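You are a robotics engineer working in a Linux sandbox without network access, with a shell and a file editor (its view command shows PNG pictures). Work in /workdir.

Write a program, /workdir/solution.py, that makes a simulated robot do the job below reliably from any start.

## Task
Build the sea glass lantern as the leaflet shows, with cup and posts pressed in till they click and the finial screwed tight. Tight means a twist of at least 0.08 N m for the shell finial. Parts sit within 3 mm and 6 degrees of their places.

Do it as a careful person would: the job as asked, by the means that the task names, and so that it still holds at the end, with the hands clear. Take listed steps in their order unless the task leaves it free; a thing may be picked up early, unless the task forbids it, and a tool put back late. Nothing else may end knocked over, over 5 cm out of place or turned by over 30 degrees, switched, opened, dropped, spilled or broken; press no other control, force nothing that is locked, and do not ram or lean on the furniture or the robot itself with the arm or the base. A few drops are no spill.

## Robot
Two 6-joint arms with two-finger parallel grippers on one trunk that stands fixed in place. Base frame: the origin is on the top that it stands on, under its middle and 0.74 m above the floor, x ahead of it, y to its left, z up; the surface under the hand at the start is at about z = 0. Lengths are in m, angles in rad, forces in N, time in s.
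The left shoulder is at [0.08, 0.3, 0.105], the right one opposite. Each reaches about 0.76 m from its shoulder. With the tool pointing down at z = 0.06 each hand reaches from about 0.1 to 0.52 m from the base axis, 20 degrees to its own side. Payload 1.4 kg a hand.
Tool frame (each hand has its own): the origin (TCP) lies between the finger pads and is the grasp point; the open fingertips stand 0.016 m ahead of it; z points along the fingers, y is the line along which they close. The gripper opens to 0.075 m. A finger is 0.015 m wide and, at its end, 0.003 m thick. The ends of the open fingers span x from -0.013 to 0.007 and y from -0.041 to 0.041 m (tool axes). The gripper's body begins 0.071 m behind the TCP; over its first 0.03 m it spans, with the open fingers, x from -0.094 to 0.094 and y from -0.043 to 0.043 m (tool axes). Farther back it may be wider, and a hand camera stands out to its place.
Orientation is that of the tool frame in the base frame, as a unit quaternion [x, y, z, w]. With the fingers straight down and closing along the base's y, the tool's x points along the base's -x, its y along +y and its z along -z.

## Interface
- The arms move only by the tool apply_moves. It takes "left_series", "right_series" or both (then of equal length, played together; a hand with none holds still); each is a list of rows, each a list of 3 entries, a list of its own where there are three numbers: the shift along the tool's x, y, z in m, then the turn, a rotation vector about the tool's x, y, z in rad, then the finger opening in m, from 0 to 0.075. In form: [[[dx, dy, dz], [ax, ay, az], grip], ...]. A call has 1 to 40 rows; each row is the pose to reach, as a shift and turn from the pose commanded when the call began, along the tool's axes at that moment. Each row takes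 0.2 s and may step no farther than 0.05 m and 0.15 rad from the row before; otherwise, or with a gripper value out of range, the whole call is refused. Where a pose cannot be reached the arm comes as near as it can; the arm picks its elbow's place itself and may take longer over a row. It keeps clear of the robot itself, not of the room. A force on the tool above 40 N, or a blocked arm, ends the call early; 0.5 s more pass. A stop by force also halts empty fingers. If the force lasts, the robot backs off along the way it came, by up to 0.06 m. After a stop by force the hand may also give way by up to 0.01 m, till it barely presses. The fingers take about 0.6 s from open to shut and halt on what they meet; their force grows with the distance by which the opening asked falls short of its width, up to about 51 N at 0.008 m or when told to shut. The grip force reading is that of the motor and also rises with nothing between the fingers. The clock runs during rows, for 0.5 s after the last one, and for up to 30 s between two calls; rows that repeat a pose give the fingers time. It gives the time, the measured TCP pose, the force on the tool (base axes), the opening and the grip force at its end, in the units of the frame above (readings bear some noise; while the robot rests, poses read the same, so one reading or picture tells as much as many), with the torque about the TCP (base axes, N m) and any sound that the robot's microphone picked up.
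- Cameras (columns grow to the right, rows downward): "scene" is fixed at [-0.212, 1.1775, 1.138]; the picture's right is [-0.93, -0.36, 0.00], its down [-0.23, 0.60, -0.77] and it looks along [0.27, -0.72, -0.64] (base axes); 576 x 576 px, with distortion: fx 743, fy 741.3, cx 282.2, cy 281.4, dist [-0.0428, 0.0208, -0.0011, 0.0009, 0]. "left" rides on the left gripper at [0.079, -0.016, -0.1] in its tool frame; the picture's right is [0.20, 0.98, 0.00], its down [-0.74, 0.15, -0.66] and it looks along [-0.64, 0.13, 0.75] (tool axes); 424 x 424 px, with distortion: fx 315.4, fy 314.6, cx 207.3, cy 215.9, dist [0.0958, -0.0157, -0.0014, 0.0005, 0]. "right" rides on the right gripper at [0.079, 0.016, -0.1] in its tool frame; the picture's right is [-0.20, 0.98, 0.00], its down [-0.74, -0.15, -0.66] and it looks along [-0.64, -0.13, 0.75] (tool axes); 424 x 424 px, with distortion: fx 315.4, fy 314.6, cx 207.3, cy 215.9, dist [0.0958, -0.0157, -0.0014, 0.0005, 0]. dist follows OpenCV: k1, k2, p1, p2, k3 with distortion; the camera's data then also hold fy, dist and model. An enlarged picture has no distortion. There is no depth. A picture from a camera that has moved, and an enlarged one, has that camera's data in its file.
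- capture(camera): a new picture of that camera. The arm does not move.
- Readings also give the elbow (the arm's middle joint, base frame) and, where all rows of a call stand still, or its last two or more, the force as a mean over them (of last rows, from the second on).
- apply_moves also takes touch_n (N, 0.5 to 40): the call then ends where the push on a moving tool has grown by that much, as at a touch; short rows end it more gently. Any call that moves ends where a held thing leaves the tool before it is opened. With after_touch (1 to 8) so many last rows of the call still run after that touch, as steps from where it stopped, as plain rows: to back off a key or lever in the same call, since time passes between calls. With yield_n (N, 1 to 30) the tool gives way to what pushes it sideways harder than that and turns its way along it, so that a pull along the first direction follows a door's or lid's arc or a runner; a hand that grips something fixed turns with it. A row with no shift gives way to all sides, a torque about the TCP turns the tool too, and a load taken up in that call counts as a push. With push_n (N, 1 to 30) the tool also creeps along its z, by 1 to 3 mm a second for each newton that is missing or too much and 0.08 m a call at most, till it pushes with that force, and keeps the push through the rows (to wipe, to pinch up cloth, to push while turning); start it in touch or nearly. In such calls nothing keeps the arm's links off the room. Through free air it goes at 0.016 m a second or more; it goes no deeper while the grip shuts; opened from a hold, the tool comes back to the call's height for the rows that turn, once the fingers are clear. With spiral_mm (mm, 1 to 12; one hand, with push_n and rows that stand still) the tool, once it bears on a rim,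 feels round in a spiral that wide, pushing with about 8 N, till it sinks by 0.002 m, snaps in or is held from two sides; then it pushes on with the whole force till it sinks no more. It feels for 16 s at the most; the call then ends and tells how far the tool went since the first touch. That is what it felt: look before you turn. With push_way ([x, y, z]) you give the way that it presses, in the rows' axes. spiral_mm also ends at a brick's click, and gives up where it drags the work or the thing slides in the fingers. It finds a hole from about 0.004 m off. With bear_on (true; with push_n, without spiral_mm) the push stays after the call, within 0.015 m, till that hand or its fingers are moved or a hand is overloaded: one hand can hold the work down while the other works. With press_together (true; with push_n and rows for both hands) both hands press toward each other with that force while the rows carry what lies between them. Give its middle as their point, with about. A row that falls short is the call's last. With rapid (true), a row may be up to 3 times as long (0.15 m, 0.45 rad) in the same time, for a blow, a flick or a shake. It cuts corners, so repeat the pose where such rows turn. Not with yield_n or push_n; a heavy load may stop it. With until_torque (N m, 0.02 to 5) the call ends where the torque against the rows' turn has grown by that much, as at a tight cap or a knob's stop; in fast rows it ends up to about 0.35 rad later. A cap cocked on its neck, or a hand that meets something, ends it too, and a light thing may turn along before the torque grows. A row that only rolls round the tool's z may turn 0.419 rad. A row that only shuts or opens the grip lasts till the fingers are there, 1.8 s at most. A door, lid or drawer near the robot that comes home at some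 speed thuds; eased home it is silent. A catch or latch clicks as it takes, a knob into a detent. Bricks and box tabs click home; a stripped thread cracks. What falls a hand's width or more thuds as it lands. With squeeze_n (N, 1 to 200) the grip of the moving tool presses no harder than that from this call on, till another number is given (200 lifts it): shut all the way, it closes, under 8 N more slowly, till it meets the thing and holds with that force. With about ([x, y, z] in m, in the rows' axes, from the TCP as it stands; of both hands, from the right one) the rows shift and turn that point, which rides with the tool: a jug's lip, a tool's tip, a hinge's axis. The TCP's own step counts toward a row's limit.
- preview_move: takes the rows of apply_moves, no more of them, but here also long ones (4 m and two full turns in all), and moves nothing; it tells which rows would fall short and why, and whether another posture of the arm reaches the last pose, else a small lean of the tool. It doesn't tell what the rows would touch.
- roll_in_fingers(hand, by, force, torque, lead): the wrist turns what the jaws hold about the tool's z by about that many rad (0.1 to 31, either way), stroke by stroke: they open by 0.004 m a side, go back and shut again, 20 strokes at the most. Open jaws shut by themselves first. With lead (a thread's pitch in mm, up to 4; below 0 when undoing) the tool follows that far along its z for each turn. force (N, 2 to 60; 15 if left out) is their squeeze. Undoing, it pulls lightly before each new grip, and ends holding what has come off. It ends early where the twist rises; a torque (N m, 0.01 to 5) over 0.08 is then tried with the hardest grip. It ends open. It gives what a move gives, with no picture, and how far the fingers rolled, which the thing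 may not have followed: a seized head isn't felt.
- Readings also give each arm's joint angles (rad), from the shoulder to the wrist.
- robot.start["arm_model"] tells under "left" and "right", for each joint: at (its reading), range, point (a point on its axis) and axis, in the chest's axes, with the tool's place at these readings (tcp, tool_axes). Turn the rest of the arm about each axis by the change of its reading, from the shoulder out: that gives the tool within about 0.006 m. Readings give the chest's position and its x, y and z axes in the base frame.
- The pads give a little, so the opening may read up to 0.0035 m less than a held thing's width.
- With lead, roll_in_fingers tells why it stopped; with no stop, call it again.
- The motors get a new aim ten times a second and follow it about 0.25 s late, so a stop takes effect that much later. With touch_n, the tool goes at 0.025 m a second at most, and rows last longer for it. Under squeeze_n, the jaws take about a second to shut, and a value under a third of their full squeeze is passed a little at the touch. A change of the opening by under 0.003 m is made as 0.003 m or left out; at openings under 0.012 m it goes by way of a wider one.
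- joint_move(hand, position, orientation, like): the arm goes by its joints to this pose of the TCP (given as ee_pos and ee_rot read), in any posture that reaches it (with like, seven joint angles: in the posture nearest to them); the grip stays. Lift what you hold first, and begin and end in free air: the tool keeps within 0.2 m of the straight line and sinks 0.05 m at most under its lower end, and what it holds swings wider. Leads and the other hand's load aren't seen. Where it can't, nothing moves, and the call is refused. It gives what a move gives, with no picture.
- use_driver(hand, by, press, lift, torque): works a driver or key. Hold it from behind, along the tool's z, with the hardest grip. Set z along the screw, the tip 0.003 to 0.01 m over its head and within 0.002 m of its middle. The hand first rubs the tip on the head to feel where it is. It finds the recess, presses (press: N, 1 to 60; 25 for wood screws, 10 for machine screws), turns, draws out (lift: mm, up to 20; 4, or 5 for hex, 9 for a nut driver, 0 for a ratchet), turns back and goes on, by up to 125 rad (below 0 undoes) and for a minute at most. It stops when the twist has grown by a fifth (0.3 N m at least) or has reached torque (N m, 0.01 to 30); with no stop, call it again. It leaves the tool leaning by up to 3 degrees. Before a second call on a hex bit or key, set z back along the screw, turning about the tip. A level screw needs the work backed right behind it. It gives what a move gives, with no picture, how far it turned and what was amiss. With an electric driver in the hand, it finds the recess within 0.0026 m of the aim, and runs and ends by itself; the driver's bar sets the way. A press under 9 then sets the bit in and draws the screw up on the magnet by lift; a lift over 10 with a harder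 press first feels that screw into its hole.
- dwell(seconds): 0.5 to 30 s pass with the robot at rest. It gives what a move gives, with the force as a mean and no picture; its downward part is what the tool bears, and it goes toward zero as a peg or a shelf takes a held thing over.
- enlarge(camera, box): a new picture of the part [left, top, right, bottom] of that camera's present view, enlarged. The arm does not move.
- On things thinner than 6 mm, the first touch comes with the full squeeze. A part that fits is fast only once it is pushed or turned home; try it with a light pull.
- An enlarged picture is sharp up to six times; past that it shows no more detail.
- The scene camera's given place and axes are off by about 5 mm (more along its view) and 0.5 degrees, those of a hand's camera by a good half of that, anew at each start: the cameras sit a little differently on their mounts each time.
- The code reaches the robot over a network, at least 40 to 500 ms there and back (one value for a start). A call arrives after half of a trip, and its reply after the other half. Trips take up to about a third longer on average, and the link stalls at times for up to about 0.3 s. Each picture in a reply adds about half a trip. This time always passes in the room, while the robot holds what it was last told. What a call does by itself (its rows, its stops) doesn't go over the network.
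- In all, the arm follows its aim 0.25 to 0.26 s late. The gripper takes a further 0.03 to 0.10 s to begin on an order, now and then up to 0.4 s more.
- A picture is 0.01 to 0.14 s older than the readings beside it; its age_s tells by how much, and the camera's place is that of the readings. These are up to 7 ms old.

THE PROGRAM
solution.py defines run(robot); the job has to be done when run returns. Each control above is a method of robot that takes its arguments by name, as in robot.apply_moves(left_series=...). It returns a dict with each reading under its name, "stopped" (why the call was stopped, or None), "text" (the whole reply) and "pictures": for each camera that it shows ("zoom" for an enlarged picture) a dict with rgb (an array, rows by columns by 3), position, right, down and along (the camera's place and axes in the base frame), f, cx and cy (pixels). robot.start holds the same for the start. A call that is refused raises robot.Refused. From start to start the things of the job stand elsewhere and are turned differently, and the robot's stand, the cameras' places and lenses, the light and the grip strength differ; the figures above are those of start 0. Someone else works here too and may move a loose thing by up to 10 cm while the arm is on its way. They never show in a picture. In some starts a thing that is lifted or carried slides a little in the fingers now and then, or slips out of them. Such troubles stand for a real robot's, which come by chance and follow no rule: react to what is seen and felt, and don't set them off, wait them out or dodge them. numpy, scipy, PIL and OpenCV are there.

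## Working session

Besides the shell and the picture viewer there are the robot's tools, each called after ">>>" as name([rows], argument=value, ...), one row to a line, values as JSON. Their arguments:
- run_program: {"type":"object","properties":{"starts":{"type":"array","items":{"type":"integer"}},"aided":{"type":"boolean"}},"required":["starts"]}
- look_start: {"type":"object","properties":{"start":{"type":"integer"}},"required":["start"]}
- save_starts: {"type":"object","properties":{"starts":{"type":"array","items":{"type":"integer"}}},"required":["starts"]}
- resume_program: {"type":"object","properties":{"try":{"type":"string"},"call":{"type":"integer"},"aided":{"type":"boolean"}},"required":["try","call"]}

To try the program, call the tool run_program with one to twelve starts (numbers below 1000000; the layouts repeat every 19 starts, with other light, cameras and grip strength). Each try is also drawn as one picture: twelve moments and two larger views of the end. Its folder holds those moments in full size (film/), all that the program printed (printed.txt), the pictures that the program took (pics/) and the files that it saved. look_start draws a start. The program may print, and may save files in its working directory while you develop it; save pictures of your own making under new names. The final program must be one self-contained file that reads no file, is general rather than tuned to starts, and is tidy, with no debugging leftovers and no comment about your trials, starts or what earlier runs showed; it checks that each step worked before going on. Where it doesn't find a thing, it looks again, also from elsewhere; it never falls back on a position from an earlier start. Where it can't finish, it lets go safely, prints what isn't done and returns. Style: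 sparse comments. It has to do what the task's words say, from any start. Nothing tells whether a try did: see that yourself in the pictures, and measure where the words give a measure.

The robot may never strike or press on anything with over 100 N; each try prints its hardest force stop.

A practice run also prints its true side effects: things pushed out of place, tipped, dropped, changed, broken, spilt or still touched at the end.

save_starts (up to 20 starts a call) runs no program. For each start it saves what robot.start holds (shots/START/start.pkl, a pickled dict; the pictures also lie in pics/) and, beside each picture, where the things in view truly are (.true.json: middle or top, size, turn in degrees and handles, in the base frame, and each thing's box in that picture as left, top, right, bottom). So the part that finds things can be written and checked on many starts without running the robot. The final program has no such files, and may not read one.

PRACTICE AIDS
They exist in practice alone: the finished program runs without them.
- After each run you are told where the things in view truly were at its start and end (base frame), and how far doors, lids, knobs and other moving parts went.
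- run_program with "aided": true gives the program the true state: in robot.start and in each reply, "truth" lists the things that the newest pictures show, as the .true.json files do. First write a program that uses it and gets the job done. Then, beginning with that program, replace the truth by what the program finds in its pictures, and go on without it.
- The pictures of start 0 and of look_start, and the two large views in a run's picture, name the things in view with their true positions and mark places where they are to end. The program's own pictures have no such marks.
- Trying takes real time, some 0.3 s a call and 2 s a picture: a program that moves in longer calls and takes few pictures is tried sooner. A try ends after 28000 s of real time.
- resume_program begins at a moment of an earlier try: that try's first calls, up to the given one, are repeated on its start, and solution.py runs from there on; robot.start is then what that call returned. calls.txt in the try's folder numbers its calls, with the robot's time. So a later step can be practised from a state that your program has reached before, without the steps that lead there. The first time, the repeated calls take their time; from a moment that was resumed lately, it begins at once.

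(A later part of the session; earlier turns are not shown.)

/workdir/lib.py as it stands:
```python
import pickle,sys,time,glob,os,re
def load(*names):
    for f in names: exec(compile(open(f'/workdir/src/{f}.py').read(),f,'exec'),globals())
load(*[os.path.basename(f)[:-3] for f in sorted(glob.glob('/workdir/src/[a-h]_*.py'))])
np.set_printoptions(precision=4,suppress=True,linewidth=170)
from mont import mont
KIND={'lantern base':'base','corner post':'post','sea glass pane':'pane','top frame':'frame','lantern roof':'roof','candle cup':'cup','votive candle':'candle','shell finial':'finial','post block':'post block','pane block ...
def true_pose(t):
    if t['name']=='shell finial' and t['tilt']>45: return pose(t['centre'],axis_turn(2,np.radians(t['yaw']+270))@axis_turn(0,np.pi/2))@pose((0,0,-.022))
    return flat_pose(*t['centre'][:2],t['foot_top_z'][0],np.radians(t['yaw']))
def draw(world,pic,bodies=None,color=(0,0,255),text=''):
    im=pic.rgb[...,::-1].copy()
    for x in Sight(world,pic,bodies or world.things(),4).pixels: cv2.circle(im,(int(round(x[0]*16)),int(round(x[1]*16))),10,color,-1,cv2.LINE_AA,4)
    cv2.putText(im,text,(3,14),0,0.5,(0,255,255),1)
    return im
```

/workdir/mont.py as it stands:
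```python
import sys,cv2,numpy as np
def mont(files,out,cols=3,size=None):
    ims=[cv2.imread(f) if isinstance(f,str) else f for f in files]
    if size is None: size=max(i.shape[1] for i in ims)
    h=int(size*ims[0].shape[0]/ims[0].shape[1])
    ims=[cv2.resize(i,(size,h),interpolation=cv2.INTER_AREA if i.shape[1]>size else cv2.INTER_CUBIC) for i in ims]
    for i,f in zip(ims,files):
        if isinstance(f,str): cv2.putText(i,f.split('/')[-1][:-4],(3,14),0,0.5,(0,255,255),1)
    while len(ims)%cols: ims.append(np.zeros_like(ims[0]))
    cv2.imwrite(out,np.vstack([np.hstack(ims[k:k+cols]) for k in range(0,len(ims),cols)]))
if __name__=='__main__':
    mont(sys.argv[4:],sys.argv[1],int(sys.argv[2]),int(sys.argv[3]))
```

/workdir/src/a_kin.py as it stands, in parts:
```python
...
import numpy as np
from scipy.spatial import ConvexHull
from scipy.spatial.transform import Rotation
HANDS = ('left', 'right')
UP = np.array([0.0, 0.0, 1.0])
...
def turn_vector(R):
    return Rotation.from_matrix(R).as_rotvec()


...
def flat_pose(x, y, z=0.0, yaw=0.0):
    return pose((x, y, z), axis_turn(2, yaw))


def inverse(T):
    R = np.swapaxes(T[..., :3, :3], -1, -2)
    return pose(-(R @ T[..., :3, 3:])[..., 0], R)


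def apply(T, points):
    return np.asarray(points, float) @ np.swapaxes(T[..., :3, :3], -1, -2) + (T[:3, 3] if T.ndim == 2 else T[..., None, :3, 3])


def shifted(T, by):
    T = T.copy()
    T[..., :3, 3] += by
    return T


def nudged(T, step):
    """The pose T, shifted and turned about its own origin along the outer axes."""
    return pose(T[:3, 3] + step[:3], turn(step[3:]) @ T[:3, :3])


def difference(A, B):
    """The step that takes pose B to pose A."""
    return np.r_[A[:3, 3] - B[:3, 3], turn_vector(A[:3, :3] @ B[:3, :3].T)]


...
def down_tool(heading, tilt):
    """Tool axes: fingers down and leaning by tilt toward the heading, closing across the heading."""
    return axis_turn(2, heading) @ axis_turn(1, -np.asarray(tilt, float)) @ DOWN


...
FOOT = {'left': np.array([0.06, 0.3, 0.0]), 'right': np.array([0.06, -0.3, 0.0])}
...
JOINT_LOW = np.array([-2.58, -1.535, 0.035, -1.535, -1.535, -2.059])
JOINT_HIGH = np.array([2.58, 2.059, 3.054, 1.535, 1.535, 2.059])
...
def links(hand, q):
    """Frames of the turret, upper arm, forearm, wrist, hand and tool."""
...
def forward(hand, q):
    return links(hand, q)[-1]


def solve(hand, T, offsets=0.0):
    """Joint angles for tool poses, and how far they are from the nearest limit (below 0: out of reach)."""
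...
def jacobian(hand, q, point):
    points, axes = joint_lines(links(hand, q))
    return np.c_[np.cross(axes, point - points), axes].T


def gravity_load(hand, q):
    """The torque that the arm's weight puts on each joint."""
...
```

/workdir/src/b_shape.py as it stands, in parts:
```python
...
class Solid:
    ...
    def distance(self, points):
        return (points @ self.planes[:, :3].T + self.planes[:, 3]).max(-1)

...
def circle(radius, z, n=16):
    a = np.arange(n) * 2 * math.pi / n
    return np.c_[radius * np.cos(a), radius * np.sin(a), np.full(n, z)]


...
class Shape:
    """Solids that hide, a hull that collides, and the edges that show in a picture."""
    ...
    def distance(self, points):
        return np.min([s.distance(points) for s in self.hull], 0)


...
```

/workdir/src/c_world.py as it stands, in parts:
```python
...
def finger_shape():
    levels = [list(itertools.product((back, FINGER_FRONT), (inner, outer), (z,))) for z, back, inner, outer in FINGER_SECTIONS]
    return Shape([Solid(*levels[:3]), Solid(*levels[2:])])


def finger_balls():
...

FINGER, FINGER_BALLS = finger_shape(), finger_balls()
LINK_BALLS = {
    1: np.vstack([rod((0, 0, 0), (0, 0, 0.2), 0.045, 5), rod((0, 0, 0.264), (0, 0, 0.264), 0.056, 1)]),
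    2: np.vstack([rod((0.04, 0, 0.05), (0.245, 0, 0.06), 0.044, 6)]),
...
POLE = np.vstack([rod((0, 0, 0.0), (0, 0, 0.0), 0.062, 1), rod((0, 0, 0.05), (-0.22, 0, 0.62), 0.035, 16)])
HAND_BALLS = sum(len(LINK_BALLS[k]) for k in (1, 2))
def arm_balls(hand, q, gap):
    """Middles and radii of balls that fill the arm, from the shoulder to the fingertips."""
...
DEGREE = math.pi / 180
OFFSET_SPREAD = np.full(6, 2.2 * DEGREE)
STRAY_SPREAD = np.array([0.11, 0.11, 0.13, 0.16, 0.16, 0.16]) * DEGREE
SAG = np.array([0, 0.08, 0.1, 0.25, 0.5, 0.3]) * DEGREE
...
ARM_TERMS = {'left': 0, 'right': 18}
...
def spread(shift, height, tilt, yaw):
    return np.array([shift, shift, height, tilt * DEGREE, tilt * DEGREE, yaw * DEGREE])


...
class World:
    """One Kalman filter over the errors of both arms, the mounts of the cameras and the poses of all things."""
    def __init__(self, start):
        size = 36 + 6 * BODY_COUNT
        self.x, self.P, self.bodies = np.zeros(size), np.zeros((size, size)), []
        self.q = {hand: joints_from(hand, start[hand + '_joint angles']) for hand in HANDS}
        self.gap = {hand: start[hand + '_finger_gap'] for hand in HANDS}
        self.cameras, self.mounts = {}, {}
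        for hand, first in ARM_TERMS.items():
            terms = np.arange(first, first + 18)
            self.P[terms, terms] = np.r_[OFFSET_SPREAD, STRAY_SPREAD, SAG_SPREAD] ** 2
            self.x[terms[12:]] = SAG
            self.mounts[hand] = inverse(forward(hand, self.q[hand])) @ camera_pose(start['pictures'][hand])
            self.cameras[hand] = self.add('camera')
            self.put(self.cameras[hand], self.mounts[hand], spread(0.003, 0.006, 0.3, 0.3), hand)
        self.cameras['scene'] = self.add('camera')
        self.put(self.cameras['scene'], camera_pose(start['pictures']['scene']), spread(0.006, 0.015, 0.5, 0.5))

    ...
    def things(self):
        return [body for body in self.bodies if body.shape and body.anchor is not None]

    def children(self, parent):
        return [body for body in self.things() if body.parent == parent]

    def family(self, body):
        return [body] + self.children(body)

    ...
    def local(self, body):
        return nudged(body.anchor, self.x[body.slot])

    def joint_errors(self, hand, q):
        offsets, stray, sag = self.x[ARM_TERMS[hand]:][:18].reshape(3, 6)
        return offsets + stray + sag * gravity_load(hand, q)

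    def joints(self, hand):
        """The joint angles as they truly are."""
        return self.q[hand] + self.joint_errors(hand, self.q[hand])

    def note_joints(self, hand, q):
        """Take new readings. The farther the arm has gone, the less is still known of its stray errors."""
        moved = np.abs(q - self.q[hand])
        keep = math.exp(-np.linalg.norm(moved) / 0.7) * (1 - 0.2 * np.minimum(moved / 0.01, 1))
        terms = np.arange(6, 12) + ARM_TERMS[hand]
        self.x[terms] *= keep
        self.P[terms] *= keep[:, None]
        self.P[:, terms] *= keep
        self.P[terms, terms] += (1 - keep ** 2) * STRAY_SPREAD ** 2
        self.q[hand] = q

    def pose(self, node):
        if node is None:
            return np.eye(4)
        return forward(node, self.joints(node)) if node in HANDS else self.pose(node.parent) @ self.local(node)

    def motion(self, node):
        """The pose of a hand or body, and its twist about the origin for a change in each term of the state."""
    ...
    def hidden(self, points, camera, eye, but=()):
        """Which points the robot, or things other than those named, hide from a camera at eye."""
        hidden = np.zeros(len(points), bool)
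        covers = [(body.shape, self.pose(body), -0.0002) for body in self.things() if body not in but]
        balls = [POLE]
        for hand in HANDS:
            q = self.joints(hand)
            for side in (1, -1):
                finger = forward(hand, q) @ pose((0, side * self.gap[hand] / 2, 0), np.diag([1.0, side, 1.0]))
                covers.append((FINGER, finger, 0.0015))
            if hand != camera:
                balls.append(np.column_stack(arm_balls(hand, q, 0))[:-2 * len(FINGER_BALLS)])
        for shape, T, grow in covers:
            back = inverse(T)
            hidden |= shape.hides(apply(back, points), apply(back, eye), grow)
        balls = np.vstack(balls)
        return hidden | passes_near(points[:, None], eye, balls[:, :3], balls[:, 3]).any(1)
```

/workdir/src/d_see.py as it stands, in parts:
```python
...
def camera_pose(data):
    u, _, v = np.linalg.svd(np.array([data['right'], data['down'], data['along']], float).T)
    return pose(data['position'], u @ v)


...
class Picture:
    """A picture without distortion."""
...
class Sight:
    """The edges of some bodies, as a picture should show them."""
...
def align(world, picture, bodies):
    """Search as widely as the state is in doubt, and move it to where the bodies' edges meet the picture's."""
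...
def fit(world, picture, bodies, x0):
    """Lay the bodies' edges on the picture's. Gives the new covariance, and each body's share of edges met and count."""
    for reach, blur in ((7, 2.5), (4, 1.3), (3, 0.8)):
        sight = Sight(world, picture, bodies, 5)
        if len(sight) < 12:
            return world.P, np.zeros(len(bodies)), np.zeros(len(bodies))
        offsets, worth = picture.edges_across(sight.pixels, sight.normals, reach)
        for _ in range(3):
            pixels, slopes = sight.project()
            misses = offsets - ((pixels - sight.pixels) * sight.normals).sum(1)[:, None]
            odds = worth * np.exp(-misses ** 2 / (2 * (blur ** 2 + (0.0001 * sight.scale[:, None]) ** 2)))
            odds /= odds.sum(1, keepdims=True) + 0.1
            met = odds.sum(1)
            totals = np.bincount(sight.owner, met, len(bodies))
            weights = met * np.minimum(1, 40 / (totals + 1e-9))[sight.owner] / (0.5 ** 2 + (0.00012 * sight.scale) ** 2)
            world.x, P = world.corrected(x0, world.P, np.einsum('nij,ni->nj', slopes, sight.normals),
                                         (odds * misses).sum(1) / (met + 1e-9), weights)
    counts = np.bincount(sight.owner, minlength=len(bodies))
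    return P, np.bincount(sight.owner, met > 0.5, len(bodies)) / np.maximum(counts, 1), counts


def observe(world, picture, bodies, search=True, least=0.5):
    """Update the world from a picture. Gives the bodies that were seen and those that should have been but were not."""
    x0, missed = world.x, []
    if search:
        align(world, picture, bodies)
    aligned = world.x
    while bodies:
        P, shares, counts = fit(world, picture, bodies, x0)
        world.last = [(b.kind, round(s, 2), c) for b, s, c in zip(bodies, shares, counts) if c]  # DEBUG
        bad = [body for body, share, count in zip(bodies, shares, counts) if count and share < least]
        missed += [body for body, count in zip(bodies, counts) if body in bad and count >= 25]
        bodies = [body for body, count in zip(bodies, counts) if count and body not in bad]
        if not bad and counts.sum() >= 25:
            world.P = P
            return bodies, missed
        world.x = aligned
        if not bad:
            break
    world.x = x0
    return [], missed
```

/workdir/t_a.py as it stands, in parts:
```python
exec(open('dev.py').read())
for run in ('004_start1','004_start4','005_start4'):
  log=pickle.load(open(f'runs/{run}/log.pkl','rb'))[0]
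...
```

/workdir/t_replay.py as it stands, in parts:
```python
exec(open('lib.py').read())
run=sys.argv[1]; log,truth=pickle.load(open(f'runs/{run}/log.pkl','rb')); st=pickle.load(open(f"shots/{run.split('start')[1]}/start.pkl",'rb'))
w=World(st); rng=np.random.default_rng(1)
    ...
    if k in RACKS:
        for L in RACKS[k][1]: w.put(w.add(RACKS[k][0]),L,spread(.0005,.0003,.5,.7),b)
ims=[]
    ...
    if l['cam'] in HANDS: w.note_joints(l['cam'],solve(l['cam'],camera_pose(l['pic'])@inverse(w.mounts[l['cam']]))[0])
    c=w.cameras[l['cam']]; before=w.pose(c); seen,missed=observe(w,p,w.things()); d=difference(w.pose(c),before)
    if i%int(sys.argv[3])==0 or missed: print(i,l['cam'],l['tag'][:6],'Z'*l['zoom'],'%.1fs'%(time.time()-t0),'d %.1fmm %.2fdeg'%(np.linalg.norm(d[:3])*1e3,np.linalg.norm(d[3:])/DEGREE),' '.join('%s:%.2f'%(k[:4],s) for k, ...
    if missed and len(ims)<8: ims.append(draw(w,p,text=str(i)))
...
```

View /workdir/pics/v.png

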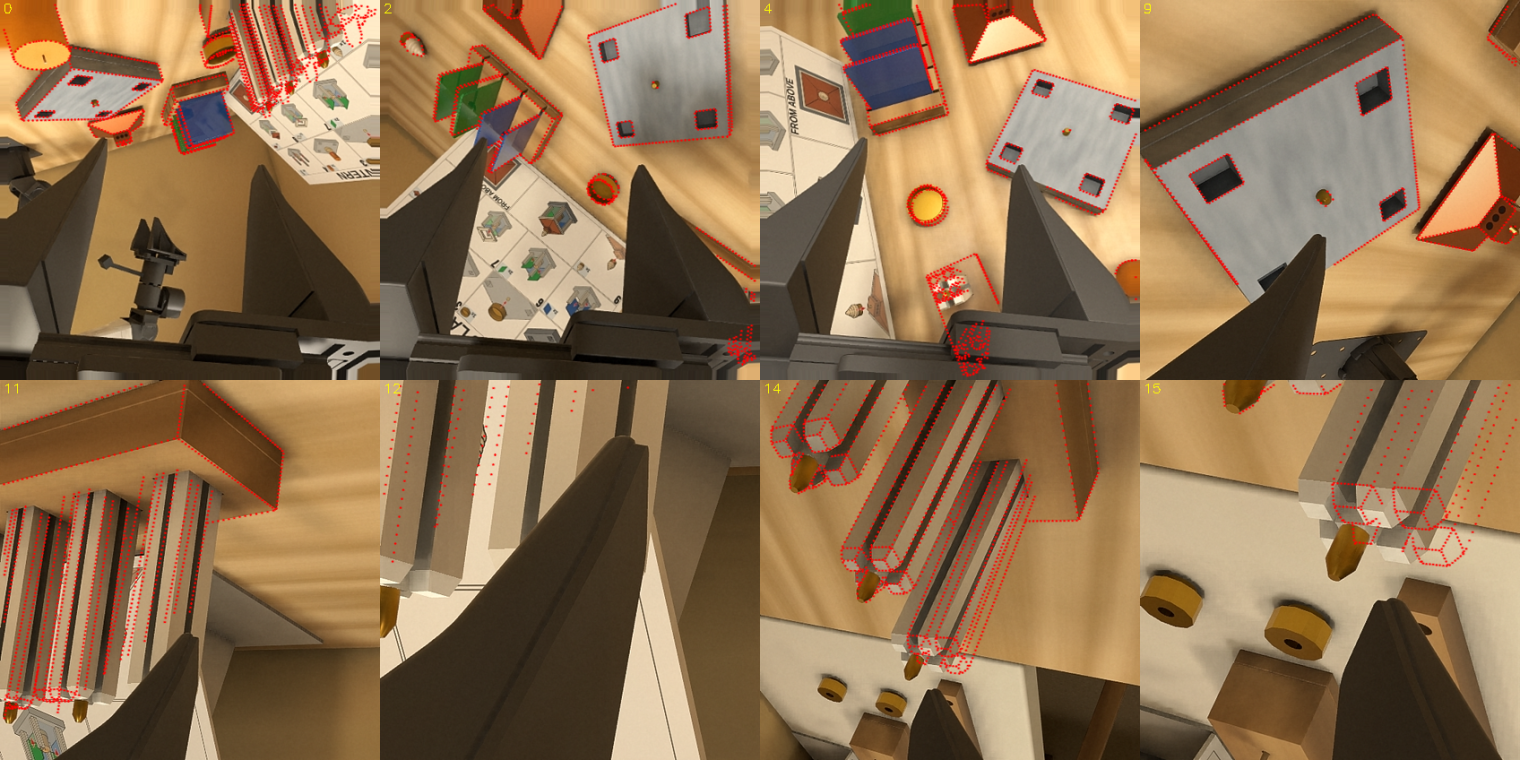

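```bash
cd /workdir && python3 - <<'E'
s=open('src/c_world.py').read()
s=s.replace("FINGER, FINGER_BALLS = finger_shape(), finger_balls()\n","FINGER, FINGER_BALLS = finger_shape(), finger_balls()\nPALM = Shape([box((-0.094, 0.009), (-0.07, 0.07), (-0.085, -0.056))])\n")
s=s.replace("""            if hand != camera:
""","""            if hand == camera:
                covers.append((PALM, forward(hand, q), 0.0))
            else:
""")
open('src/c_world.py','w').write(s)
s=open('src/d_see.py').read()
s=s.replace("np.minimum(1, 40 / (totals + 1e-9))[sight.owner] / (0.5 ** 2","np.minimum(1, 20 / (totals + 1e-9))[sight.owner] / (0.6 ** 2")
i=s.index('def observe')
s=s[:i]+'''def observe(world, picture, bodies, search=True, least=0.55):
    """Update the world from a picture. True if the bodies were seen, False if they should have been, else None."""
    x0 = world.x
    if len(Sight(world, picture, bodies, 5)) < 25:
        return None
    if search:
        align(world, picture, bodies)
    P, shares, counts = fit(world, picture, bodies, x0)
    doubt = np.sqrt(world.P.diagonal()) + 1e-9
    surprise = (world.x - x0) / doubt @ np.linalg.solve(world.P / np.outer(doubt, doubt) + 1e-9 * np.eye(len(x0)), (world.x - x0) / doubt)
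    world.last = (bodies[0].kind, shares @ counts / max(counts.sum(), 1), counts.sum(), surprise)  # DEBUG
    if counts.sum() >= 25 and shares @ counts > least * counts.sum() and surprise < 60:
        world.P = P
        return True
    world.x = x0
    return False
'''
open('src/d_see.py','w').write(s)
s=open('t_replay.py').read()
s=s.replace("seen,missed=observe(w,p,w.things());","res=[(observe(w,p,w.family(b)),getattr(w,'last',0)) for k in('base','roof','frame','pane block','post block','cup','candle','finial') for b in w.things() if b.kind==k]; res=[r for r in res if r[0] is not None]; missed=[r[1][0] for r in res if not r[0]];")
s=s.replace("' '.join('%s:%.2f'%(k[:4],s) for k,s,c in w.last if c>25)","' '.join('%s:%.2f/%d'%(k[:4],s,su) for _,(k,s,c,su) in res)").replace("spread(.0005,.0003,.5,.7)","spread(.0003,.0002,.2,.3)")
open('t_replay.py','w').write(s)
E
python3 t_replay.py 005_start4 106 7
```

```text
0 left lanter  0.4s d 9.8mm 4.06deg base:0.92/1 roof:0.93/1 pane:0.93/17 post:0.93/3 cup:0.88/0 cand:0.89/4 
7 left lanter Z 0.2s d 0.9mm 0.07deg base:0.92/2 roof:0.99/3 pane:0.96/5 
9 left lanter Z 0.2s d 0.6mm 0.16deg base:1.00/1 roof:0.98/5 pane:0.96/3 MISS pane block
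14 left corner Z 0.2s d 1.1mm 0.22deg post:0.98/13 
21 left corner Z 0.1s d 0.1mm 0.06deg post:0.98/7 
28 left top fr Z 0.1s d 0.4mm 0.05deg fram:0.92/2 post:1.00/3 
35 left votive  0.4s d 0.9mm 0.21deg base:0.89/0 roof:0.89/1 fram:0.83/0 pane:0.82/1 post:0.96/2 cup:0.90/0 cand:0.88/3 
42 left votive Z 0.1s d 0.1mm 0.01deg cand:0.80/0 
49 left candle  0.3s d 1.2mm 0.17deg base:0.97/4 roof:0.95/13 pane:0.97/8 post:0.86/20 cup:0.93/0 
56 right lanter Z 0.3s d 0.3mm 0.05deg base:0.88/8 roof:1.00/9 fram:0.95/2 post:0.93/1 cup:0.83/1 cand:0.79/5 
63 right lanter  0.3s d 1.0mm 0.23deg base:0.91/1 pane:0.89/6 post:0.91/1 cup:0.89/0 
69 right sea gl  0.2s d 5.2mm 0.79deg roof:0.85/12 pane:0.87/19 cup:0.58/1 MISS roof
70 right sea gl Z 0.2s d 0.8mm 0.11deg pane:0.99/13 cup:0.78/0 
77 right lanter  0.3s d 0.5mm 0.26deg base:0.98/0 roof:0.92/1 pane:0.92/9 post:0.89/4 
84 right lanter Z 0.1s d 0.2mm 0.04deg roof:0.96/1 pane:0.97/6 
91 right shell   0.2s d 1.5mm 0.34deg roof:0.90/1 pane:0.96/12 fini:1.00/2 
98 right candle Z 0.1s d 0.0mm 0.01deg cup:0.87/0 
105 left grip  0.0s d 0.0mm 0.00deg  
base [ 4.2  1.4  0.9  0.4  0.4 -7.3]
candle [ 4.6  1.   2.6 -0.2  0.6 15.7]
frame [ 5.6  1.1 -0.4  0.2  0.6 -0.6]
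roof [ 2.7  1.2 -0.7 -0.1 -1.3  1.9]
cup [  4.1  -0.   -0.7  -0.8   4.  -52.4]
finial [ 1.2 -0.  -0.5 -0.8  0.1 -8.2]
pane block [  3.8  -0.3  -0.9  -1.2  -3.  -11.3]
post block [ 5.6  0.4 -0.6  0.6 -0.5 -7.7]
left [-0.55 -0.7  -0.59 -1.13  1.27 -1.36 -0.    0.    0.    0.    0.   -0.    0.    0.06  0.09  0.17  0.86  0.3 ] [ 0.9  0.4 -1.8 -3.8 -1.5 -0.7]
right [-0.5  -0.21 -0.59 -0.5   0.7  -1.22  0.   -0.01 -0.    0.   -0.01 -0.    0.    0.06  0.11  0.12 -0.63  0.3 ] [ 1.9  1.7 -2.8  4.1  0.2 -0.4]
```

```bash
cd /workdir && cat > t_model.py <<'E'
exec(open('lib.py').read())
from scipy.optimize import least_squares
# free camera poses against the true layout, then try error models on them
def collect(run):
    log,truth=pickle.load(open(f'runs/{run}/log.pkl','rb')); st=pickle.load(open(f"shots/{run.split('start')[1]}/start.pkl",'rb'))
    w=World(st); out=[]
    for t in truth:
        k=KIND.get(t['name'])
        if k in(None,'post','pane'): continue
        b=w.add(k); T=true_pose(t); w.put(b,T,spread(.0005,.0001,.05,.4),about=flat_pose(*T[:3,3]))
        if k in RACKS:
            for L in RACKS[k][1]: w.put(w.add(RACKS[k][0]),L,spread(.0003,.0002,.2,.3),b)
    for i,l in enumerate(log[:105]):
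        h=l['cam']
        if h=='scene': continue
        p=Picture(h,l['pic']); q=solve(h,camera_pose(l['pic'])@inverse(w.mounts[h]))[0]; new=abs(q-w.q[h]).max()>.02
        o=[x for x in HANDS if x!=h][0]; w.q[o]=l['q'][o]; w.gap=dict(l['gap']); w.note_joints(h,q)
        if new: k=np.arange(6,12)+ARM_TERMS[h]; w.P[k,k]+=(0.7*DEGREE)**2
        res=[observe(w,p,w.family(b)) for k in('base','roof','frame','pane block','post block') for b in w.things() if b.kind==k]
        T,G=w.motion(w.cameras[h]); A=np.eye(6); A[:3,3:]=np.cross(np.eye(3),T[:3,3]).T; Tb,Gb=w.motion(w.things()[0]); G=A@(G-Gb); C=G@w.P@G.T
        if any(res):
            if not new and out and out[-1][0]==h: out.pop()
            out.append((h,q,T,C,w.mounts[h],solve(h,l['cmd'][h])[0]-q))
    return out
if not os.path.exists('poses.pkl'): pickle.dump({r:collect(r) for r in('004_start1','004_start4','005_start4')},open('poses.pkl','wb'))
D=pickle.load(open('poses.pkl','rb'))
def fk(h,q,x,extra):
    q=q+x['off']+(SAG+x['sag'])*gravity_load(h,q)+x['lash']*np.tanh(extra/0.004)+x['gain']*q+x['s']*np.sin(q)+x['c']*np.cos(q)
    F=links(h,q); T=F[5]
    for k in range(5): T=F[k]@nudged(np.eye(4),x['link'][6*k:6*k+6])@inverse(F[k])@T if x['link'].any() else T
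    return T
PRI=dict(off=np.full(6,.04),cam=np.array([.003,.003,.005,.005,.005,.005]),sag=SAG_SPREAD+1e-9,lash=np.full(6,.003),gain=np.full(6,.01),s=np.full(6,.01),c=np.full(6,.01),link=np.tile([.002]*3+[.005]*3,5))
for keys in (['off','cam','sag'],['off','cam','sag','lash'],['off','cam','sag','gain'],['off','cam','sag','s','c'],['off','cam','sag','link'],['off','cam','sag','link','lash']):
    line=[]
    for run,out in D.items():
        for h in HANDS:
            o=[x for x in out if x[0]==h]; Ls=[np.linalg.inv(np.linalg.cholesky(x[3]+np.diag([.0004**2]*3+[.001**2]*3))) for x in o]
            def un(v):
                x={k:np.zeros(len(p)) for k,p in PRI.items()}; i=0
                for k in keys: x[k]=v[i:i+len(PRI[k])]*PRI[k]; i+=len(PRI[k])
                return x
            def res(v): x=un(v); return np.r_[np.concatenate([L@difference(fk(h,q,x,e)@nudged(M,x['cam']),T) for L,(_,q,T,C,M,e) in zip(Ls,o)]),v]
            r=least_squares(res,np.zeros(sum(len(PRI[k]) for k in keys)),max_nfev=4)
            line.append('%d:%.0f'%(len(o)*6,2*r.cost+np.linalg.slogdet(r.jac.T@r.jac)[1]))
            if keys[-1]=='lash' and len(keys)==4: print('     ',(un(r.x)['lash']*1000).round(1),(un(r.x)['off']/DEGREE).round(1),((SAG+un(r.x)['sag'])/DEGREE).round(2))
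    print(keys[3:],*line)
E
time python3 t_model.py
```

```text
[] 120:374 120:912 120:476 120:520 150:1071 150:1177
      [-2.7 -0.8 -0.1  0.5  0.6 -1. ] [-0.3 -0.4 -0.4 -0.2  1.7  1.3] [0.   0.07 0.08 0.37 0.27 0.3 ]
      [-3.   0.3  1.1 -1.2  1.8 -1.4] [-0.8  0.8 -0.8  2.7 -0.2 -0.9] [ 0.   -0.06 -0.03  0.04  0.09  0.3 ]
      [-2.7 -1.3 -1.2 -1.3 -1.3 -0.3] [-1.  -2.1  0.6 -1.7  1.3 -0.8] [-0.    0.13  0.05  0.34  0.73  0.3 ]
      [-3.   1.4 -1.5 -1.4  0.1 -0.5] [-0.3 -0.8  0.5 -0.9  0.6 -1. ] [-0.    0.07  0.07  0.24 -0.2   0.3 ]
      [-2.5 -0.9 -1.1 -0.1 -3.2 -0.5] [-1.  -1.4  0.  -1.4  1.4 -1. ] [-0.    0.06  0.14  0.2   0.72  0.3 ]
      [-1.6  0.2  0.1 -1.1 -0.2  0.5] [-0.5 -0.9  0.1 -0.9  0.8 -1.1] [ 0.    0.12  0.15  0.23 -0.83  0.3 ]
['lash'] 120:312 120:795 120:438 120:430 150:1007 150:1149
['gain'] 120:363 120:745 120:475 120:510 150:1060 150:1133
['s', 'c'] 120:313 120:735 120:449 120:505 150:1058 150:1058
['link'] 120:352 120:632 120:376 120:354 150:823 150:1023
['link', 'lash'] 120:326 120:548 120:337 120:314 150:757 150:1012
real	1m15.138s
user	1m46.601s
sys	0m0.990s
```

```bash
cd /workdir && python3 - <<'E'
s=open('src/c_world.py').read()
s=s.replace("STRAY_SPREAD = np.array([0.11, 0.11, 0.13, 0.16, 0.16, 0.16]) * DEGREE","STRAY_SPREAD = np.array([0.15, 0.15, 0.18, 0.22, 0.22, 0.22]) * DEGREE\nPLAY = np.array([0.0025, 0, 0, 0, 0, 0.0007])")
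s=s.replace("        self.cameras, self.mounts = {}, {}\n","        self.play = {hand: np.zeros(6) for hand in HANDS}\n        self.cameras, self.mounts = {}, {}\n")
s=s.replace("return self.q[hand] + self.joint_errors(hand, self.q[hand])","return self.q[hand] + self.joint_errors(hand, self.q[hand]) + self.play[hand]")
s=s.replace('''    def note_joints(self, hand, q):
        """Take new readings. The farther the arm has gone, the less is still known of its stray errors."""
''','''    def note_joints(self, hand, q, by_way_of=()):
        """Take new readings. The farther the arm has gone, the less is still known of its stray errors."""
        for step in np.diff([self.q[hand], *by_way_of, q], axis=0):
            self.play[hand] = np.clip(self.play[hand] - step, -PLAY, PLAY)
''')
s=s.replace("    def joint_errors(self, hand, q):","    def offsets(self, hand):\n        return self.x[ARM_TERMS[hand]:][:6]\n\n    def joint_errors(self, hand, q):")
s=s.replace("        self.play = {hand","        self.wall = -0.47\n        self.play = {hand")
open('src/c_world.py','w').write(s)
E
cat > src/e_plan.py <<'E'


# ---------------------------------------------------------------- keeping clear

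FRONT_WALL = 0.72
FAR = 0.05
LIMIT_ROOM = 0.03
JOINT_COST = np.array([1.5, 1.5, 1.2, 0.8, 0.7, 0.5])


class Failed(Exception):
    """A step could not be done."""


def other(hand):
    return HANDS[hand == 'left']


def reach(world, hand, T):
    """True joint angles for true tool poses, and the room that is left to the joints' limits."""
    q, room = solve(hand, T, world.offsets(hand))
    return q, room - LIMIT_ROOM


def line(A, B, count):
    step = difference(B, A)
    return np.array([nudged(A, step * share) for share in np.linspace(0, 1, count)])


def joint_line(a, b, gap=0.05):
    return np.linspace(a, b, int(np.abs((b - a) * JOINT_COST).max() / gap) + 2)


class Room:
    """All that one hand, with what it holds, has to keep clear of."""

    def __init__(self, world, hand, gap=None, skip=(), balls=None):
        self.hand, self.wall = hand, world.wall
        self.gap = world.gap[hand] if gap is None else gap
        held = [body for body in world.children(hand) if body not in skip]
        self.load = np.vstack([np.zeros((0, 3))] + [apply(world.local(body), body.shape.skin[:120]) for body in held])
        self.things = [(body.shape, inverse(world.pose(body))) for body in world.things()
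                       if body not in skip and body.parent != hand]
        if balls is None:
            balls = np.column_stack(arm_balls(other(hand), world.joints(other(hand)), world.gap[other(hand)]))
        self.balls = np.vstack([POLE, np.reshape(balls, (-1, 4)) + (0, 0, 0, 0.012)] + [np.r_[FOOT[h] + 0.03 * UP, 0.06] for h in HANDS])
        self.tree = cKDTree(self.balls[:, :3])

    def clearance(self, q):
        """For each posture, the least distance to anything, up to FAR."""
        q = np.reshape(q, (-1, 6))
        points, radii = arm_balls(self.hand, q, self.gap)
        upper_arm = points[:, :UPPER_ARM_BALLS]
        points = np.concatenate([points[:, UPPER_ARM_BALLS - 2:], apply(forward(self.hand, q), self.load)], 1)
        radii = np.r_[radii[UPPER_ARM_BALLS - 2:], np.zeros(len(self.load))]
        gaps = np.minimum(np.minimum(points[..., 2] + 0.002, FRONT_WALL - points[..., 0]), points[..., 1] - self.wall)
        for shape, back in self.things:
            near = np.linalg.norm(points - apply(inverse(back), shape.middle), axis=-1) < shape.radius + radii + FAR
            if near.any():
                gaps[near] = np.minimum(gaps[near], shape.distance(apply(back, points[near])))
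        distances, nearest = self.tree.query(points, 4, distance_upper_bound=0.15)
        gaps = np.minimum(gaps, (distances - np.r_[self.balls[:, 3], 0][nearest]).min(-1)) - radii
        hand_part = slice(HAND_BALLS - UPPER_ARM_BALLS + 2, None)
        own = np.linalg.norm(points[:, hand_part, None] - upper_arm[:, None, :-1], axis=-1).min(-1) - 0.045 - radii[hand_part]
        return np.minimum(np.minimum(gaps.min(1), own.min(1)), FAR)

    def path(self, start, goal, offsets, margin=0.02):
        """Corners of a free way through joint space."""
        ends = np.minimum(self.clearance([start, goal]) - 0.003, margin)

        def free(a, b):
            qs = joint_line(a, b)
            need = np.full(len(qs), margin)
            for end, least in zip((start, goal), ends):
                need = np.minimum(need, least + 0.06 * np.abs((qs - end) * JOINT_COST).max(1))
            return all((self.clearance(qs[k::3]) >= need[k::3]).all() for k in range(min(3, len(qs))))

        random = np.random.default_rng(1)
        nodes, verdicts = np.array([start, goal]), {}
        for scatter in (0, 0.15, 0.3, 0.5, 0.8):
            if scatter:
                extra = start + (goal - start) * random.choice([0, 0.5, 1], (60, 1)) + random.normal(0, scatter, (60, 6)) / JOINT_COST
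                extra[:, 1] -= scatter * random.uniform(0, 2, 60)
                extra = np.clip(extra, JOINT_LOW + offsets + 0.1, JOINT_HIGH + offsets - 0.1)
                extra = extra[solve(self.hand, forward(self.hand, extra))[1] > 0.03]
                nodes = np.vstack([nodes, extra[self.clearance(extra) > margin + 0.005][:25]])
            costs = np.linalg.norm((nodes[:, None] - nodes) * JOINT_COST, axis=2) + 0.15
            for _ in range(40):
                for (i, j), verdict in verdicts.items():
                    costs[i, j] = costs[j, i] = costs[i, j] if verdict else 0
                before = dijkstra(costs, indices=1, return_predecessors=True)[1]
                if before[0] < 0:
                    break
                way = [0]
                while way[-1] != 1:
                    way.append(before[way[-1]])
                for step in zip(way, way[1:]):
                    if step not in verdicts:
                        verdicts[step] = free(*nodes[list(step)])
                    if not verdicts[step]:
                        break
                else:
                    return nodes[way]
        raise Failed(f'the {self.hand} arm found no free way')
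E
sed -i 's/^HAND_BALLS = .*/UPPER_ARM_BALLS = len(LINK_BALLS[1])\nHAND_BALLS = UPPER_ARM_BALLS + len(LINK_BALLS[2]) + len(LINK_BALLS[3])/' src/c_world.py
sed -i 's/^from scipy.spatial import ConvexHull/from scipy.sparse.csgraph import dijkstra\nfrom scipy.spatial import ConvexHull, cKDTree/' src/a_kin.py
cat > src/f_rig.py <<'E'


# ---------------------------------------------------------------- driving the robot

OPEN = 0.075
FRICTION_LAG = np.array([0.0045, 0.007, 0.008, 0.0065, 0.0065, 0.0055])


def tool_reading(reply, hand):
    return pose(reply[hand + '_ee_pos'], Rotation.from_quat(reply[hand + '_ee_rot']).as_matrix())


class Rig:
    """Moves the arms in true joint angles and keeps the world up to date."""

    def __init__(self, robot):
        self.robot, self.world, self.reply = robot, World(robot.start), robot.start
        self.aim = dict(self.world.q)
        self.grip = {hand: OPEN for hand in HANDS}
        self.bias = {hand: np.zeros(6) for hand in HANDS}
        self.lenses = {camera: Picture(camera, data) for camera, data in robot.start['pictures'].items()}
        self.heard = []

    def send(self, hand, aims, grips=None, **options):
        """Command these joint readings, a row each. Gives why the call was stopped, or None."""
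        grips = [self.grip[hand]] * len(aims) if grips is None else grips
        rows, last = [], self.aim[hand]
        for aim, grip in zip(aims, grips):
            step = difference(forward(hand, aim), forward(hand, last))
            parts = int(max(np.linalg.norm(step[:3]) / 0.042, np.linalg.norm(step[3:]) / 0.13)) + 1
            rows += [(part, grip) for part in np.linspace(last, aim, parts + 1)[1:]]
            last = aim
        for first in range(0, len(rows), 40):
            chunk = rows[first:first + 40]
            steps = inverse(forward(hand, self.aim[hand])) @ forward(hand, [aim for aim, _ in chunk])
            series = [[T[:3, 3].tolist(), turn_vector(T[:3, :3]).tolist(), float(grip)] for T, (_, grip) in zip(steps, chunk)]
            self.reply = self.robot.apply_moves(**{hand + '_series': series}, **options)
            cut = self.reply['stopped'] or ('out of reach' if 'out of reach' in self.reply['text'] else None)
            q = solve(hand, tool_reading(self.reply, hand))[0]
            way = [aim - chunk[-1][0] + q for aim, _ in chunk] if len(chunk) > 6 and not cut else ()
            self.world.note_joints(hand, q, way)
            self.world.gap = {h: self.reply[h + '_finger_gap'] for h in HANDS}
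            self.aim[hand], self.grip[hand] = q if cut else chunk[-1][0], chunk[-1][1]
            self.heard += [word for word in ('click', 'thud', 'crack') if word in self.reply['text']]
            trace_call(self, hand, cut, options)  # DEBUG
            if cut:
                return cut
        return None

    def follow(self, hand, path, pace=1.0, **options):
        """Go smoothly along true joint angles, leading each joint by the lag that its friction causes."""
        path = np.asarray(path) - self.world.joint_errors(hand, path)
        path = np.vstack([self.world.q[hand]] + [joint_line(a, b)[1:] for a, b in zip([self.world.q[hand], *path], path)])
        tools = forward(hand, path)
        turns = np.linalg.norm(np.diff(tools[:, :3, :3], axis=0), axis=(1, 2)) / math.sqrt(2)
        lengths = np.max([np.linalg.norm(np.diff(tools[:, :3, 3], axis=0), axis=1) / 0.04, turns / 0.12,
                          np.abs(np.diff(path, axis=0)).max(1) / 0.15], 0) / pace
        reached = np.r_[0, np.cumsum(lengths + 1e-9)]
        speeds = np.arange(1, int(reached[-1]) + 4)
        speeds = np.minimum(np.minimum(speeds, speeds[::-1]), 3.0)
        rows = np.array([np.interp(np.cumsum(speeds) / speeds.sum() * reached[-1], reached, joint) for joint in path.T]).T
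        lead, aims = self.aim[hand] - self.world.q[hand] - self.bias[hand], []
        for before, row in zip([path[0], *rows], rows):
            lead = np.clip(lead + 4 * (row - before), -FRICTION_LAG, FRICTION_LAG)
            aims.append(row + lead * (1 + PLAY / FRICTION_LAG) + self.bias[hand])
        cut = self.send(hand, aims + aims[-1:], **options)
        if not cut and reached[-1] * pace > 3:
            self.bias[hand] += 0.25 * np.clip(self.aim[hand] - self.world.q[hand] - lead - self.bias[hand], -0.008, 0.008)
        return cut

    def travel(self, hand, q, pace=1.0, skip=()):
        """Go to a posture by a free way."""
        path = Room(self.world, hand, skip=skip).path(self.world.joints(hand), q, self.world.offsets(hand))
        return self.follow(hand, path[1:], pace)

    def slide(self, hand, T, pace=0.4, **options):
        """Move the tool in a straight line."""
        here = self.world.pose(hand)
        step = difference(T, here)
        count = int(max(np.linalg.norm(step[:3]) / 0.01, np.linalg.norm(step[3:]) / 0.05)) + 2
        return self.follow(hand, solve(hand, line(here, T, count)[1:])[0], pace, **options)

    def set_grip(self, hand, opening, **options):
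        self.send(hand, [self.aim[hand]] * 2, [opening] * 2, **options)
        return self.world.gap[hand]

    def picture(self, camera, points=None, margin=0.01):
        """A new picture: the whole view, or an enlargement that just holds the points."""
        lens, data = self.lenses[camera], None
        if points is not None:
            eye = self.world.pose(self.world.cameras[camera])
            pixels = np.clip(lens.pixels(eye, points), 0, lens.size - 1)
            pad = margin * lens.f / np.linalg.norm(np.mean(points, 0) - eye[:3, 3])
            half = max(np.ptp(pixels, axis=0).max() / 2 + pad, lens.size[0] / 12)
            if half < 0.42 * lens.size[0]:
                middle = np.clip((pixels.min(0) + pixels.max(0)) / 2, half, lens.size - half)
                data = self.robot.enlarge(camera=camera, box=np.r_[middle - half, middle + half].tolist())['pictures']['zoom']
        if data is None:
            data = self.robot.capture(camera=camera)['pictures'][camera]
        if camera in HANDS:
            self.world.note_joints(camera, solve(camera, camera_pose(data) @ inverse(self.world.mounts[camera]))[0])
        picture = Picture(camera, data)
        trace_picture(self, picture, data)  # DEBUG
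        return picture
E
cat > src/y_trace.py <<'E'


import pickle, time
LOG = open('log.txt', 'w', buffering=1)
PICS = []
T0 = time.time()
np.set_printoptions(precision=2, suppress=True, linewidth=200)


def note(*words):
    print('%4d' % (time.time() - T0), *words, file=LOG)


CALLS = []


def trace_call(rig, hand, cut, options):
    r = rig.reply
    CALLS.append(dict(hand=hand, aim=rig.aim[hand], q=rig.world.q[hand], F=r[hand + '_force'], M=r[hand + '_ft_torque'], gap=r[hand + '_finger_gap'],
                      text=r['text'], clock=r['clock'], truth=r.get('truth'), options=options))
    odd = [l for l in r['text'].split('\n') if l and not l.startswith(('left_', 'right_', 'clock', 'chest', 'truth', 'Moved', 'Done'))]
    if cut or any(w in r['text'] for w in ('click', 'thud', 'crack', 'sound', 'heard')):
        note('   call', len(CALLS), hand, 'CUT' if cut else '', cut, ' / '.join(odd)[:300])


def trace_picture(rig, picture, data):
    picture.number = len(PICS)
    PICS.append(None)


def sketch(world, picture, bodies=None, text=''):
    im = picture.rgb[..., ::-1].copy()
    bodies = world.things() if bodies is None else bodies
    for x in Sight(world, picture, bodies, 5).pixels if bodies else ():
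        cv2.circle(im, (int(round(x[0] * 16)), int(round(x[1] * 16))), 10, (0, 0, 255), -1, cv2.LINE_AA, 4)
    cv2.putText(im, '%d %s %s' % (picture.number, picture.camera[0], text), (3, 14), 0, 0.5, (0, 255, 255), 1)
    cv2.imwrite('s%03d.jpg' % picture.number, im, [cv2.IMWRITE_JPEG_QUALITY, 88])


def save_calls():
    pickle.dump(CALLS, open('calls.pkl', 'wb'))
E
cat > src/x_pos.py <<'E'
def run(robot):
    g=Rig(robot); w=g.world; rng=np.random.default_rng(0); out=[]
    for h in HANDS:
        s=np.sign(FOOT[h][1])
        g.slide(h,shifted(w.pose(h),[-0.04,0,0.035]))
        g.follow(h,[solve(h,pose(FOOT[h]+[0.22,0.1*s,0.24],down_tool(0.4*s,0.6)))[0]])
    note(g.reply['text'])
    for h in HANDS:
        s=np.sign(FOOT[h][1]); T=pose([0.25,0.05*s,0.24],down_tool(-0.7*s,0.6))
        g.follow(h,[solve(h,T)[0]])
        tip=np.array([0.055,0,0.08])
        for k in range(36):
            mode=k%4
            goal=shifted(w.pose(h),np.r_[rng.normal(0,0.0012,2),-0.001 if k%8<4 else 0.001])
            qg=solve(h,goal)[0]; qg=qg-w.joint_errors(h,qg); errs=[]
            err=lambda: (apply(forward(h,w.q[h]),tip)-apply(forward(h,qg),tip))*1000
            e0=err()
            if mode==0:
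                for i in range(3):
                    e=qg-w.q[h]; aim=np.where(abs(e)>0.001,qg+np.sign(e)*FRICTION_LAG+g.bias[h],g.aim[h]); g.send(h,[aim]*2); errs.append(err())
            elif mode==1:
                c=qg+g.bias[h]
                for i in range(3):
                    g.send(h,[c+FRICTION_LAG*a*(-1)**j for j,a in enumerate(np.linspace(3,0.5,12))]+[c]); errs.append(err()); c=c+(qg-w.q[h])*0.7
            elif mode==2:
                c=qg.copy(); d=np.array([1,1,1,1,1,1])*0.022
                for i in range(3):
                    a=c+FRICTION_LAG+g.bias[h]; g.send(h,[a-d*1.3,a-d*1.3,a-d*.8,a-d*.5,a-d*.25,a-d*.1,a,a]); errs.append(err()); c=c+(qg-w.q[h])*0.8
            else:
                for i in range(3):
                    J=jacobian(h,w.q[h],apply(forward(h,w.q[h]),tip))[:2,3:5]; dq=np.linalg.solve(J,-err()[:2]/1000); aim=g.aim[h].copy()
                    aim[3:5]=np.where(abs(dq)>0.0007,w.q[h][3:5]+dq+np.sign(dq)*FRICTION_LAG[3:5]+g.bias[h][3:5],aim[3:5]); g.send(h,[aim]*2); errs.append(err())
            q1=w.q[h]; 
            if k<8:
                g.send(h,[g.aim[h]]*3); a=err(); g.picture(h); note('rest',errs[-1],a,err())
            out.append((h,mode,e0,errs))
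        g.follow(h,[solve(h,pose(FOOT[h]+[0.22,0.1*s,0.24],down_tool(0.4*s,0.6)))[0]])
    for m in range(4):
        E=np.array([o[3] for o in out if o[1]==m]); print(m,'median xy',np.median(np.linalg.norm(E[...,:2],axis=2),0),'p85',np.percentile(np.linalg.norm(E[...,:2],axis=2),85,axis=0))
    print(g.bias); save_calls()
E
cat > mk.sh <<'E'
#!/bin/sh
cd /workdir; cat src/[a-h]_*.py src/y_trace.py "$@" > solution.py; python3 -m py_compile solution.py
E
chmod +x mk.sh; ./mk.sh src/x_pos.py
```

```text
(no output)
```

>>> run_program(starts=[3,12])

```text
start 3: the program ran to its end; ended at 534 s after 256 calls; force stops 0; side effects: none; picture: runs/008_start3/film.png
truly, at the start (base frame, m): lantern base middle [0.184, -0.022, 0.017], turned -82.0 degrees; sea glass pane middle [0.425, -0.232, 0.057], turned -9.0 degrees; sea glass pane middle [0.412, -0.311, 0.057], turned -9.0 degrees; sea glass pane middle [0.419, -0.271, 0.057], turned -9.0 degrees; sea glass pane middle [0.406, -0.35, 0.057], turned -9.0 degrees; votive candle middle [0.16, 0.22, 0.025], turned 99.0 degrees; top frame middle [0.219, 0.346, 0.006], turned 151.0 degrees; lantern roof middle [0.402, -0.033, 0.03], turned 85.0 degrees; corner post middle [0.456, 0.254, 0.07], turned -109.0 degrees; corner post middle [0.44, 0.206, 0.07], turned -109.0 degrees; corner post middle [0.424, 0.159, 0.07], turned -109.0 degrees; corner post middle [0.408, 0.111, 0.07], turned -109.0 degrees; candle cup middle [0.292, 0.125, 0.012], turned -119.0 degrees; shell finial middle [0.292, -0.211, 0.014], turned -61.0 degrees; pane block middle [0.416, -0.291, 0.013], turned -99.0 degrees; post block middle [0.432, 0.182, 0.014], turned -109.0 degrees
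truly, at the end (base frame, m): lantern base middle [0.184, -0.022, 0.017], turned -82.0 degrees; sea glass pane middle [0.425, -0.232, 0.057], turned -9.0 degrees; sea glass pane middle [0.412, -0.311, 0.057], turned -9.0 degrees; sea glass pane middle [0.419, -0.271, 0.057], turned -9.0 degrees; sea glass pane middle [0.406, -0.35, 0.057], turned -9.0 degrees; votive candle middle [0.16, 0.22, 0.025], turned 99.0 degrees; top frame middle [0.219, 0.346, 0.006], turned 151.0 degrees; lantern roof middle [0.402, -0.033, 0.03], turned 85.0 degrees; corner post middle [0.456, 0.254, 0.07], turned -109.0 degrees; corner post middle [0.44, 0.206, 0.07], turned -109.0 degrees; corner post middle [0.424, 0.159, 0.07], turned -109.0 degrees; corner post middle [0.408, 0.111, 0.07], turned -109.0 degrees; candle cup middle [0.292, 0.125, 0.012], turned -119.0 degrees; shell finial middle [0.292, -0.211, 0.014], turned -61.0 degrees; pane block middle [0.416, -0.291, 0.013], turned -99.0 degrees; post block middle [0.432, 0.182, 0.014], turned -109.0 degrees
0 median xy [0.87 0.81 0.87] p85 [1.2  1.69 1.28]
1 median xy [0.59 0.72 1.23] p85 [1.21 1.57 1.72]
2 median xy [1.02 0.88 0.99] p85 [1.35 1.46 1.6 ]
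3 median xy [1.14 0.92 0.79] p85 [1.53 1.5  1.05]
{'left': array([ 0., -0.,  0., -0., -0., -0.]), 'right': array([ 0.,  0., -0.,  0., -0., -0.])}

start 12: the program ran to its end; ended at 452 s after 256 calls; force stops 0; side effects: none; picture: runs/008_start12/film.png
truly, at the start (base frame, m): lantern base middle [0.381, -0.127, 0.017], turned 169.0 degrees; sea glass pane middle [0.448, -0.296, 0.057], turned -17.0 degrees; sea glass pane middle [0.425, -0.373, 0.057], turned -17.0 degrees; sea glass pane middle [0.436, -0.335, 0.057], turned -17.0 degrees; sea glass pane middle [0.414, -0.411, 0.057], turned -17.0 degrees; votive candle middle [0.546, 0.243, 0.025], turned -154.0 degrees; top frame middle [0.261, 0.264, 0.006], turned -137.0 degrees; lantern roof middle [0.192, -0.197, 0.03], turned 81.0 degrees; corner post middle [0.404, 0.284, 0.07], turned -92.0 degrees; corner post middle [0.403, 0.234, 0.07], turned -92.0 degrees; corner post middle [0.401, 0.184, 0.07], turned -92.0 degrees; corner post middle [0.399, 0.134, 0.07], turned -92.0 degrees; candle cup middle [0.203, -0.01, 0.012], turned -116.0 degrees; shell finial middle [0.296, -0.374, 0.014], turned 127.0 degrees; pane block middle [0.431, -0.354, 0.013], turned -107.0 degrees; post block middle [0.402, 0.209, 0.014], turned -92.0 degrees
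truly, at the end (base frame, m): lantern base middle [0.381, -0.127, 0.017], turned 169.0 degrees; sea glass pane middle [0.448, -0.296, 0.057], turned -17.0 degrees; sea glass pane middle [0.425, -0.373, 0.057], turned -17.0 degrees; sea glass pane middle [0.436, -0.335, 0.057], turned -17.0 degrees; sea glass pane middle [0.414, -0.411, 0.057], turned -17.0 degrees; votive candle middle [0.546, 0.243, 0.025], turned -154.0 degrees; top frame middle [0.261, 0.264, 0.006], turned -137.0 degrees; lantern roof middle [0.192, -0.197, 0.03], turned 81.0 degrees; corner post middle [0.404, 0.284, 0.07], turned -92.0 degrees; corner post middle [0.403, 0.234, 0.07], turned -92.0 degrees; corner post middle [0.401, 0.184, 0.07], turned -92.0 degrees; corner post middle [0.399, 0.134, 0.07], turned -92.0 degrees; candle cup middle [0.203, -0.01, 0.012], turned -116.0 degrees; shell finial middle [0.296, -0.374, 0.014], turned 127.0 degrees; pane block middle [0.431, -0.354, 0.013], turned -107.0 degrees; post block middle [0.402, 0.209, 0.014], turned -92.0 degrees
0 median xy [0.87 0.62 1.1 ] p85 [1.24 1.47 1.33]
1 median xy [0.82 0.79 0.76] p85 [1.21 1.31 1.27]
2 median xy [0.69 0.87 0.91] p85 [1.48 1.2  1.39]
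3 median xy [1.04 0.95 0.66] p85 [1.48 1.26 1.43]
{'left': array([ 0.,  0., -0., -0., -0.,  0.]), 'right': array([-0., -0., -0.,  0., -0., -0.])}
```

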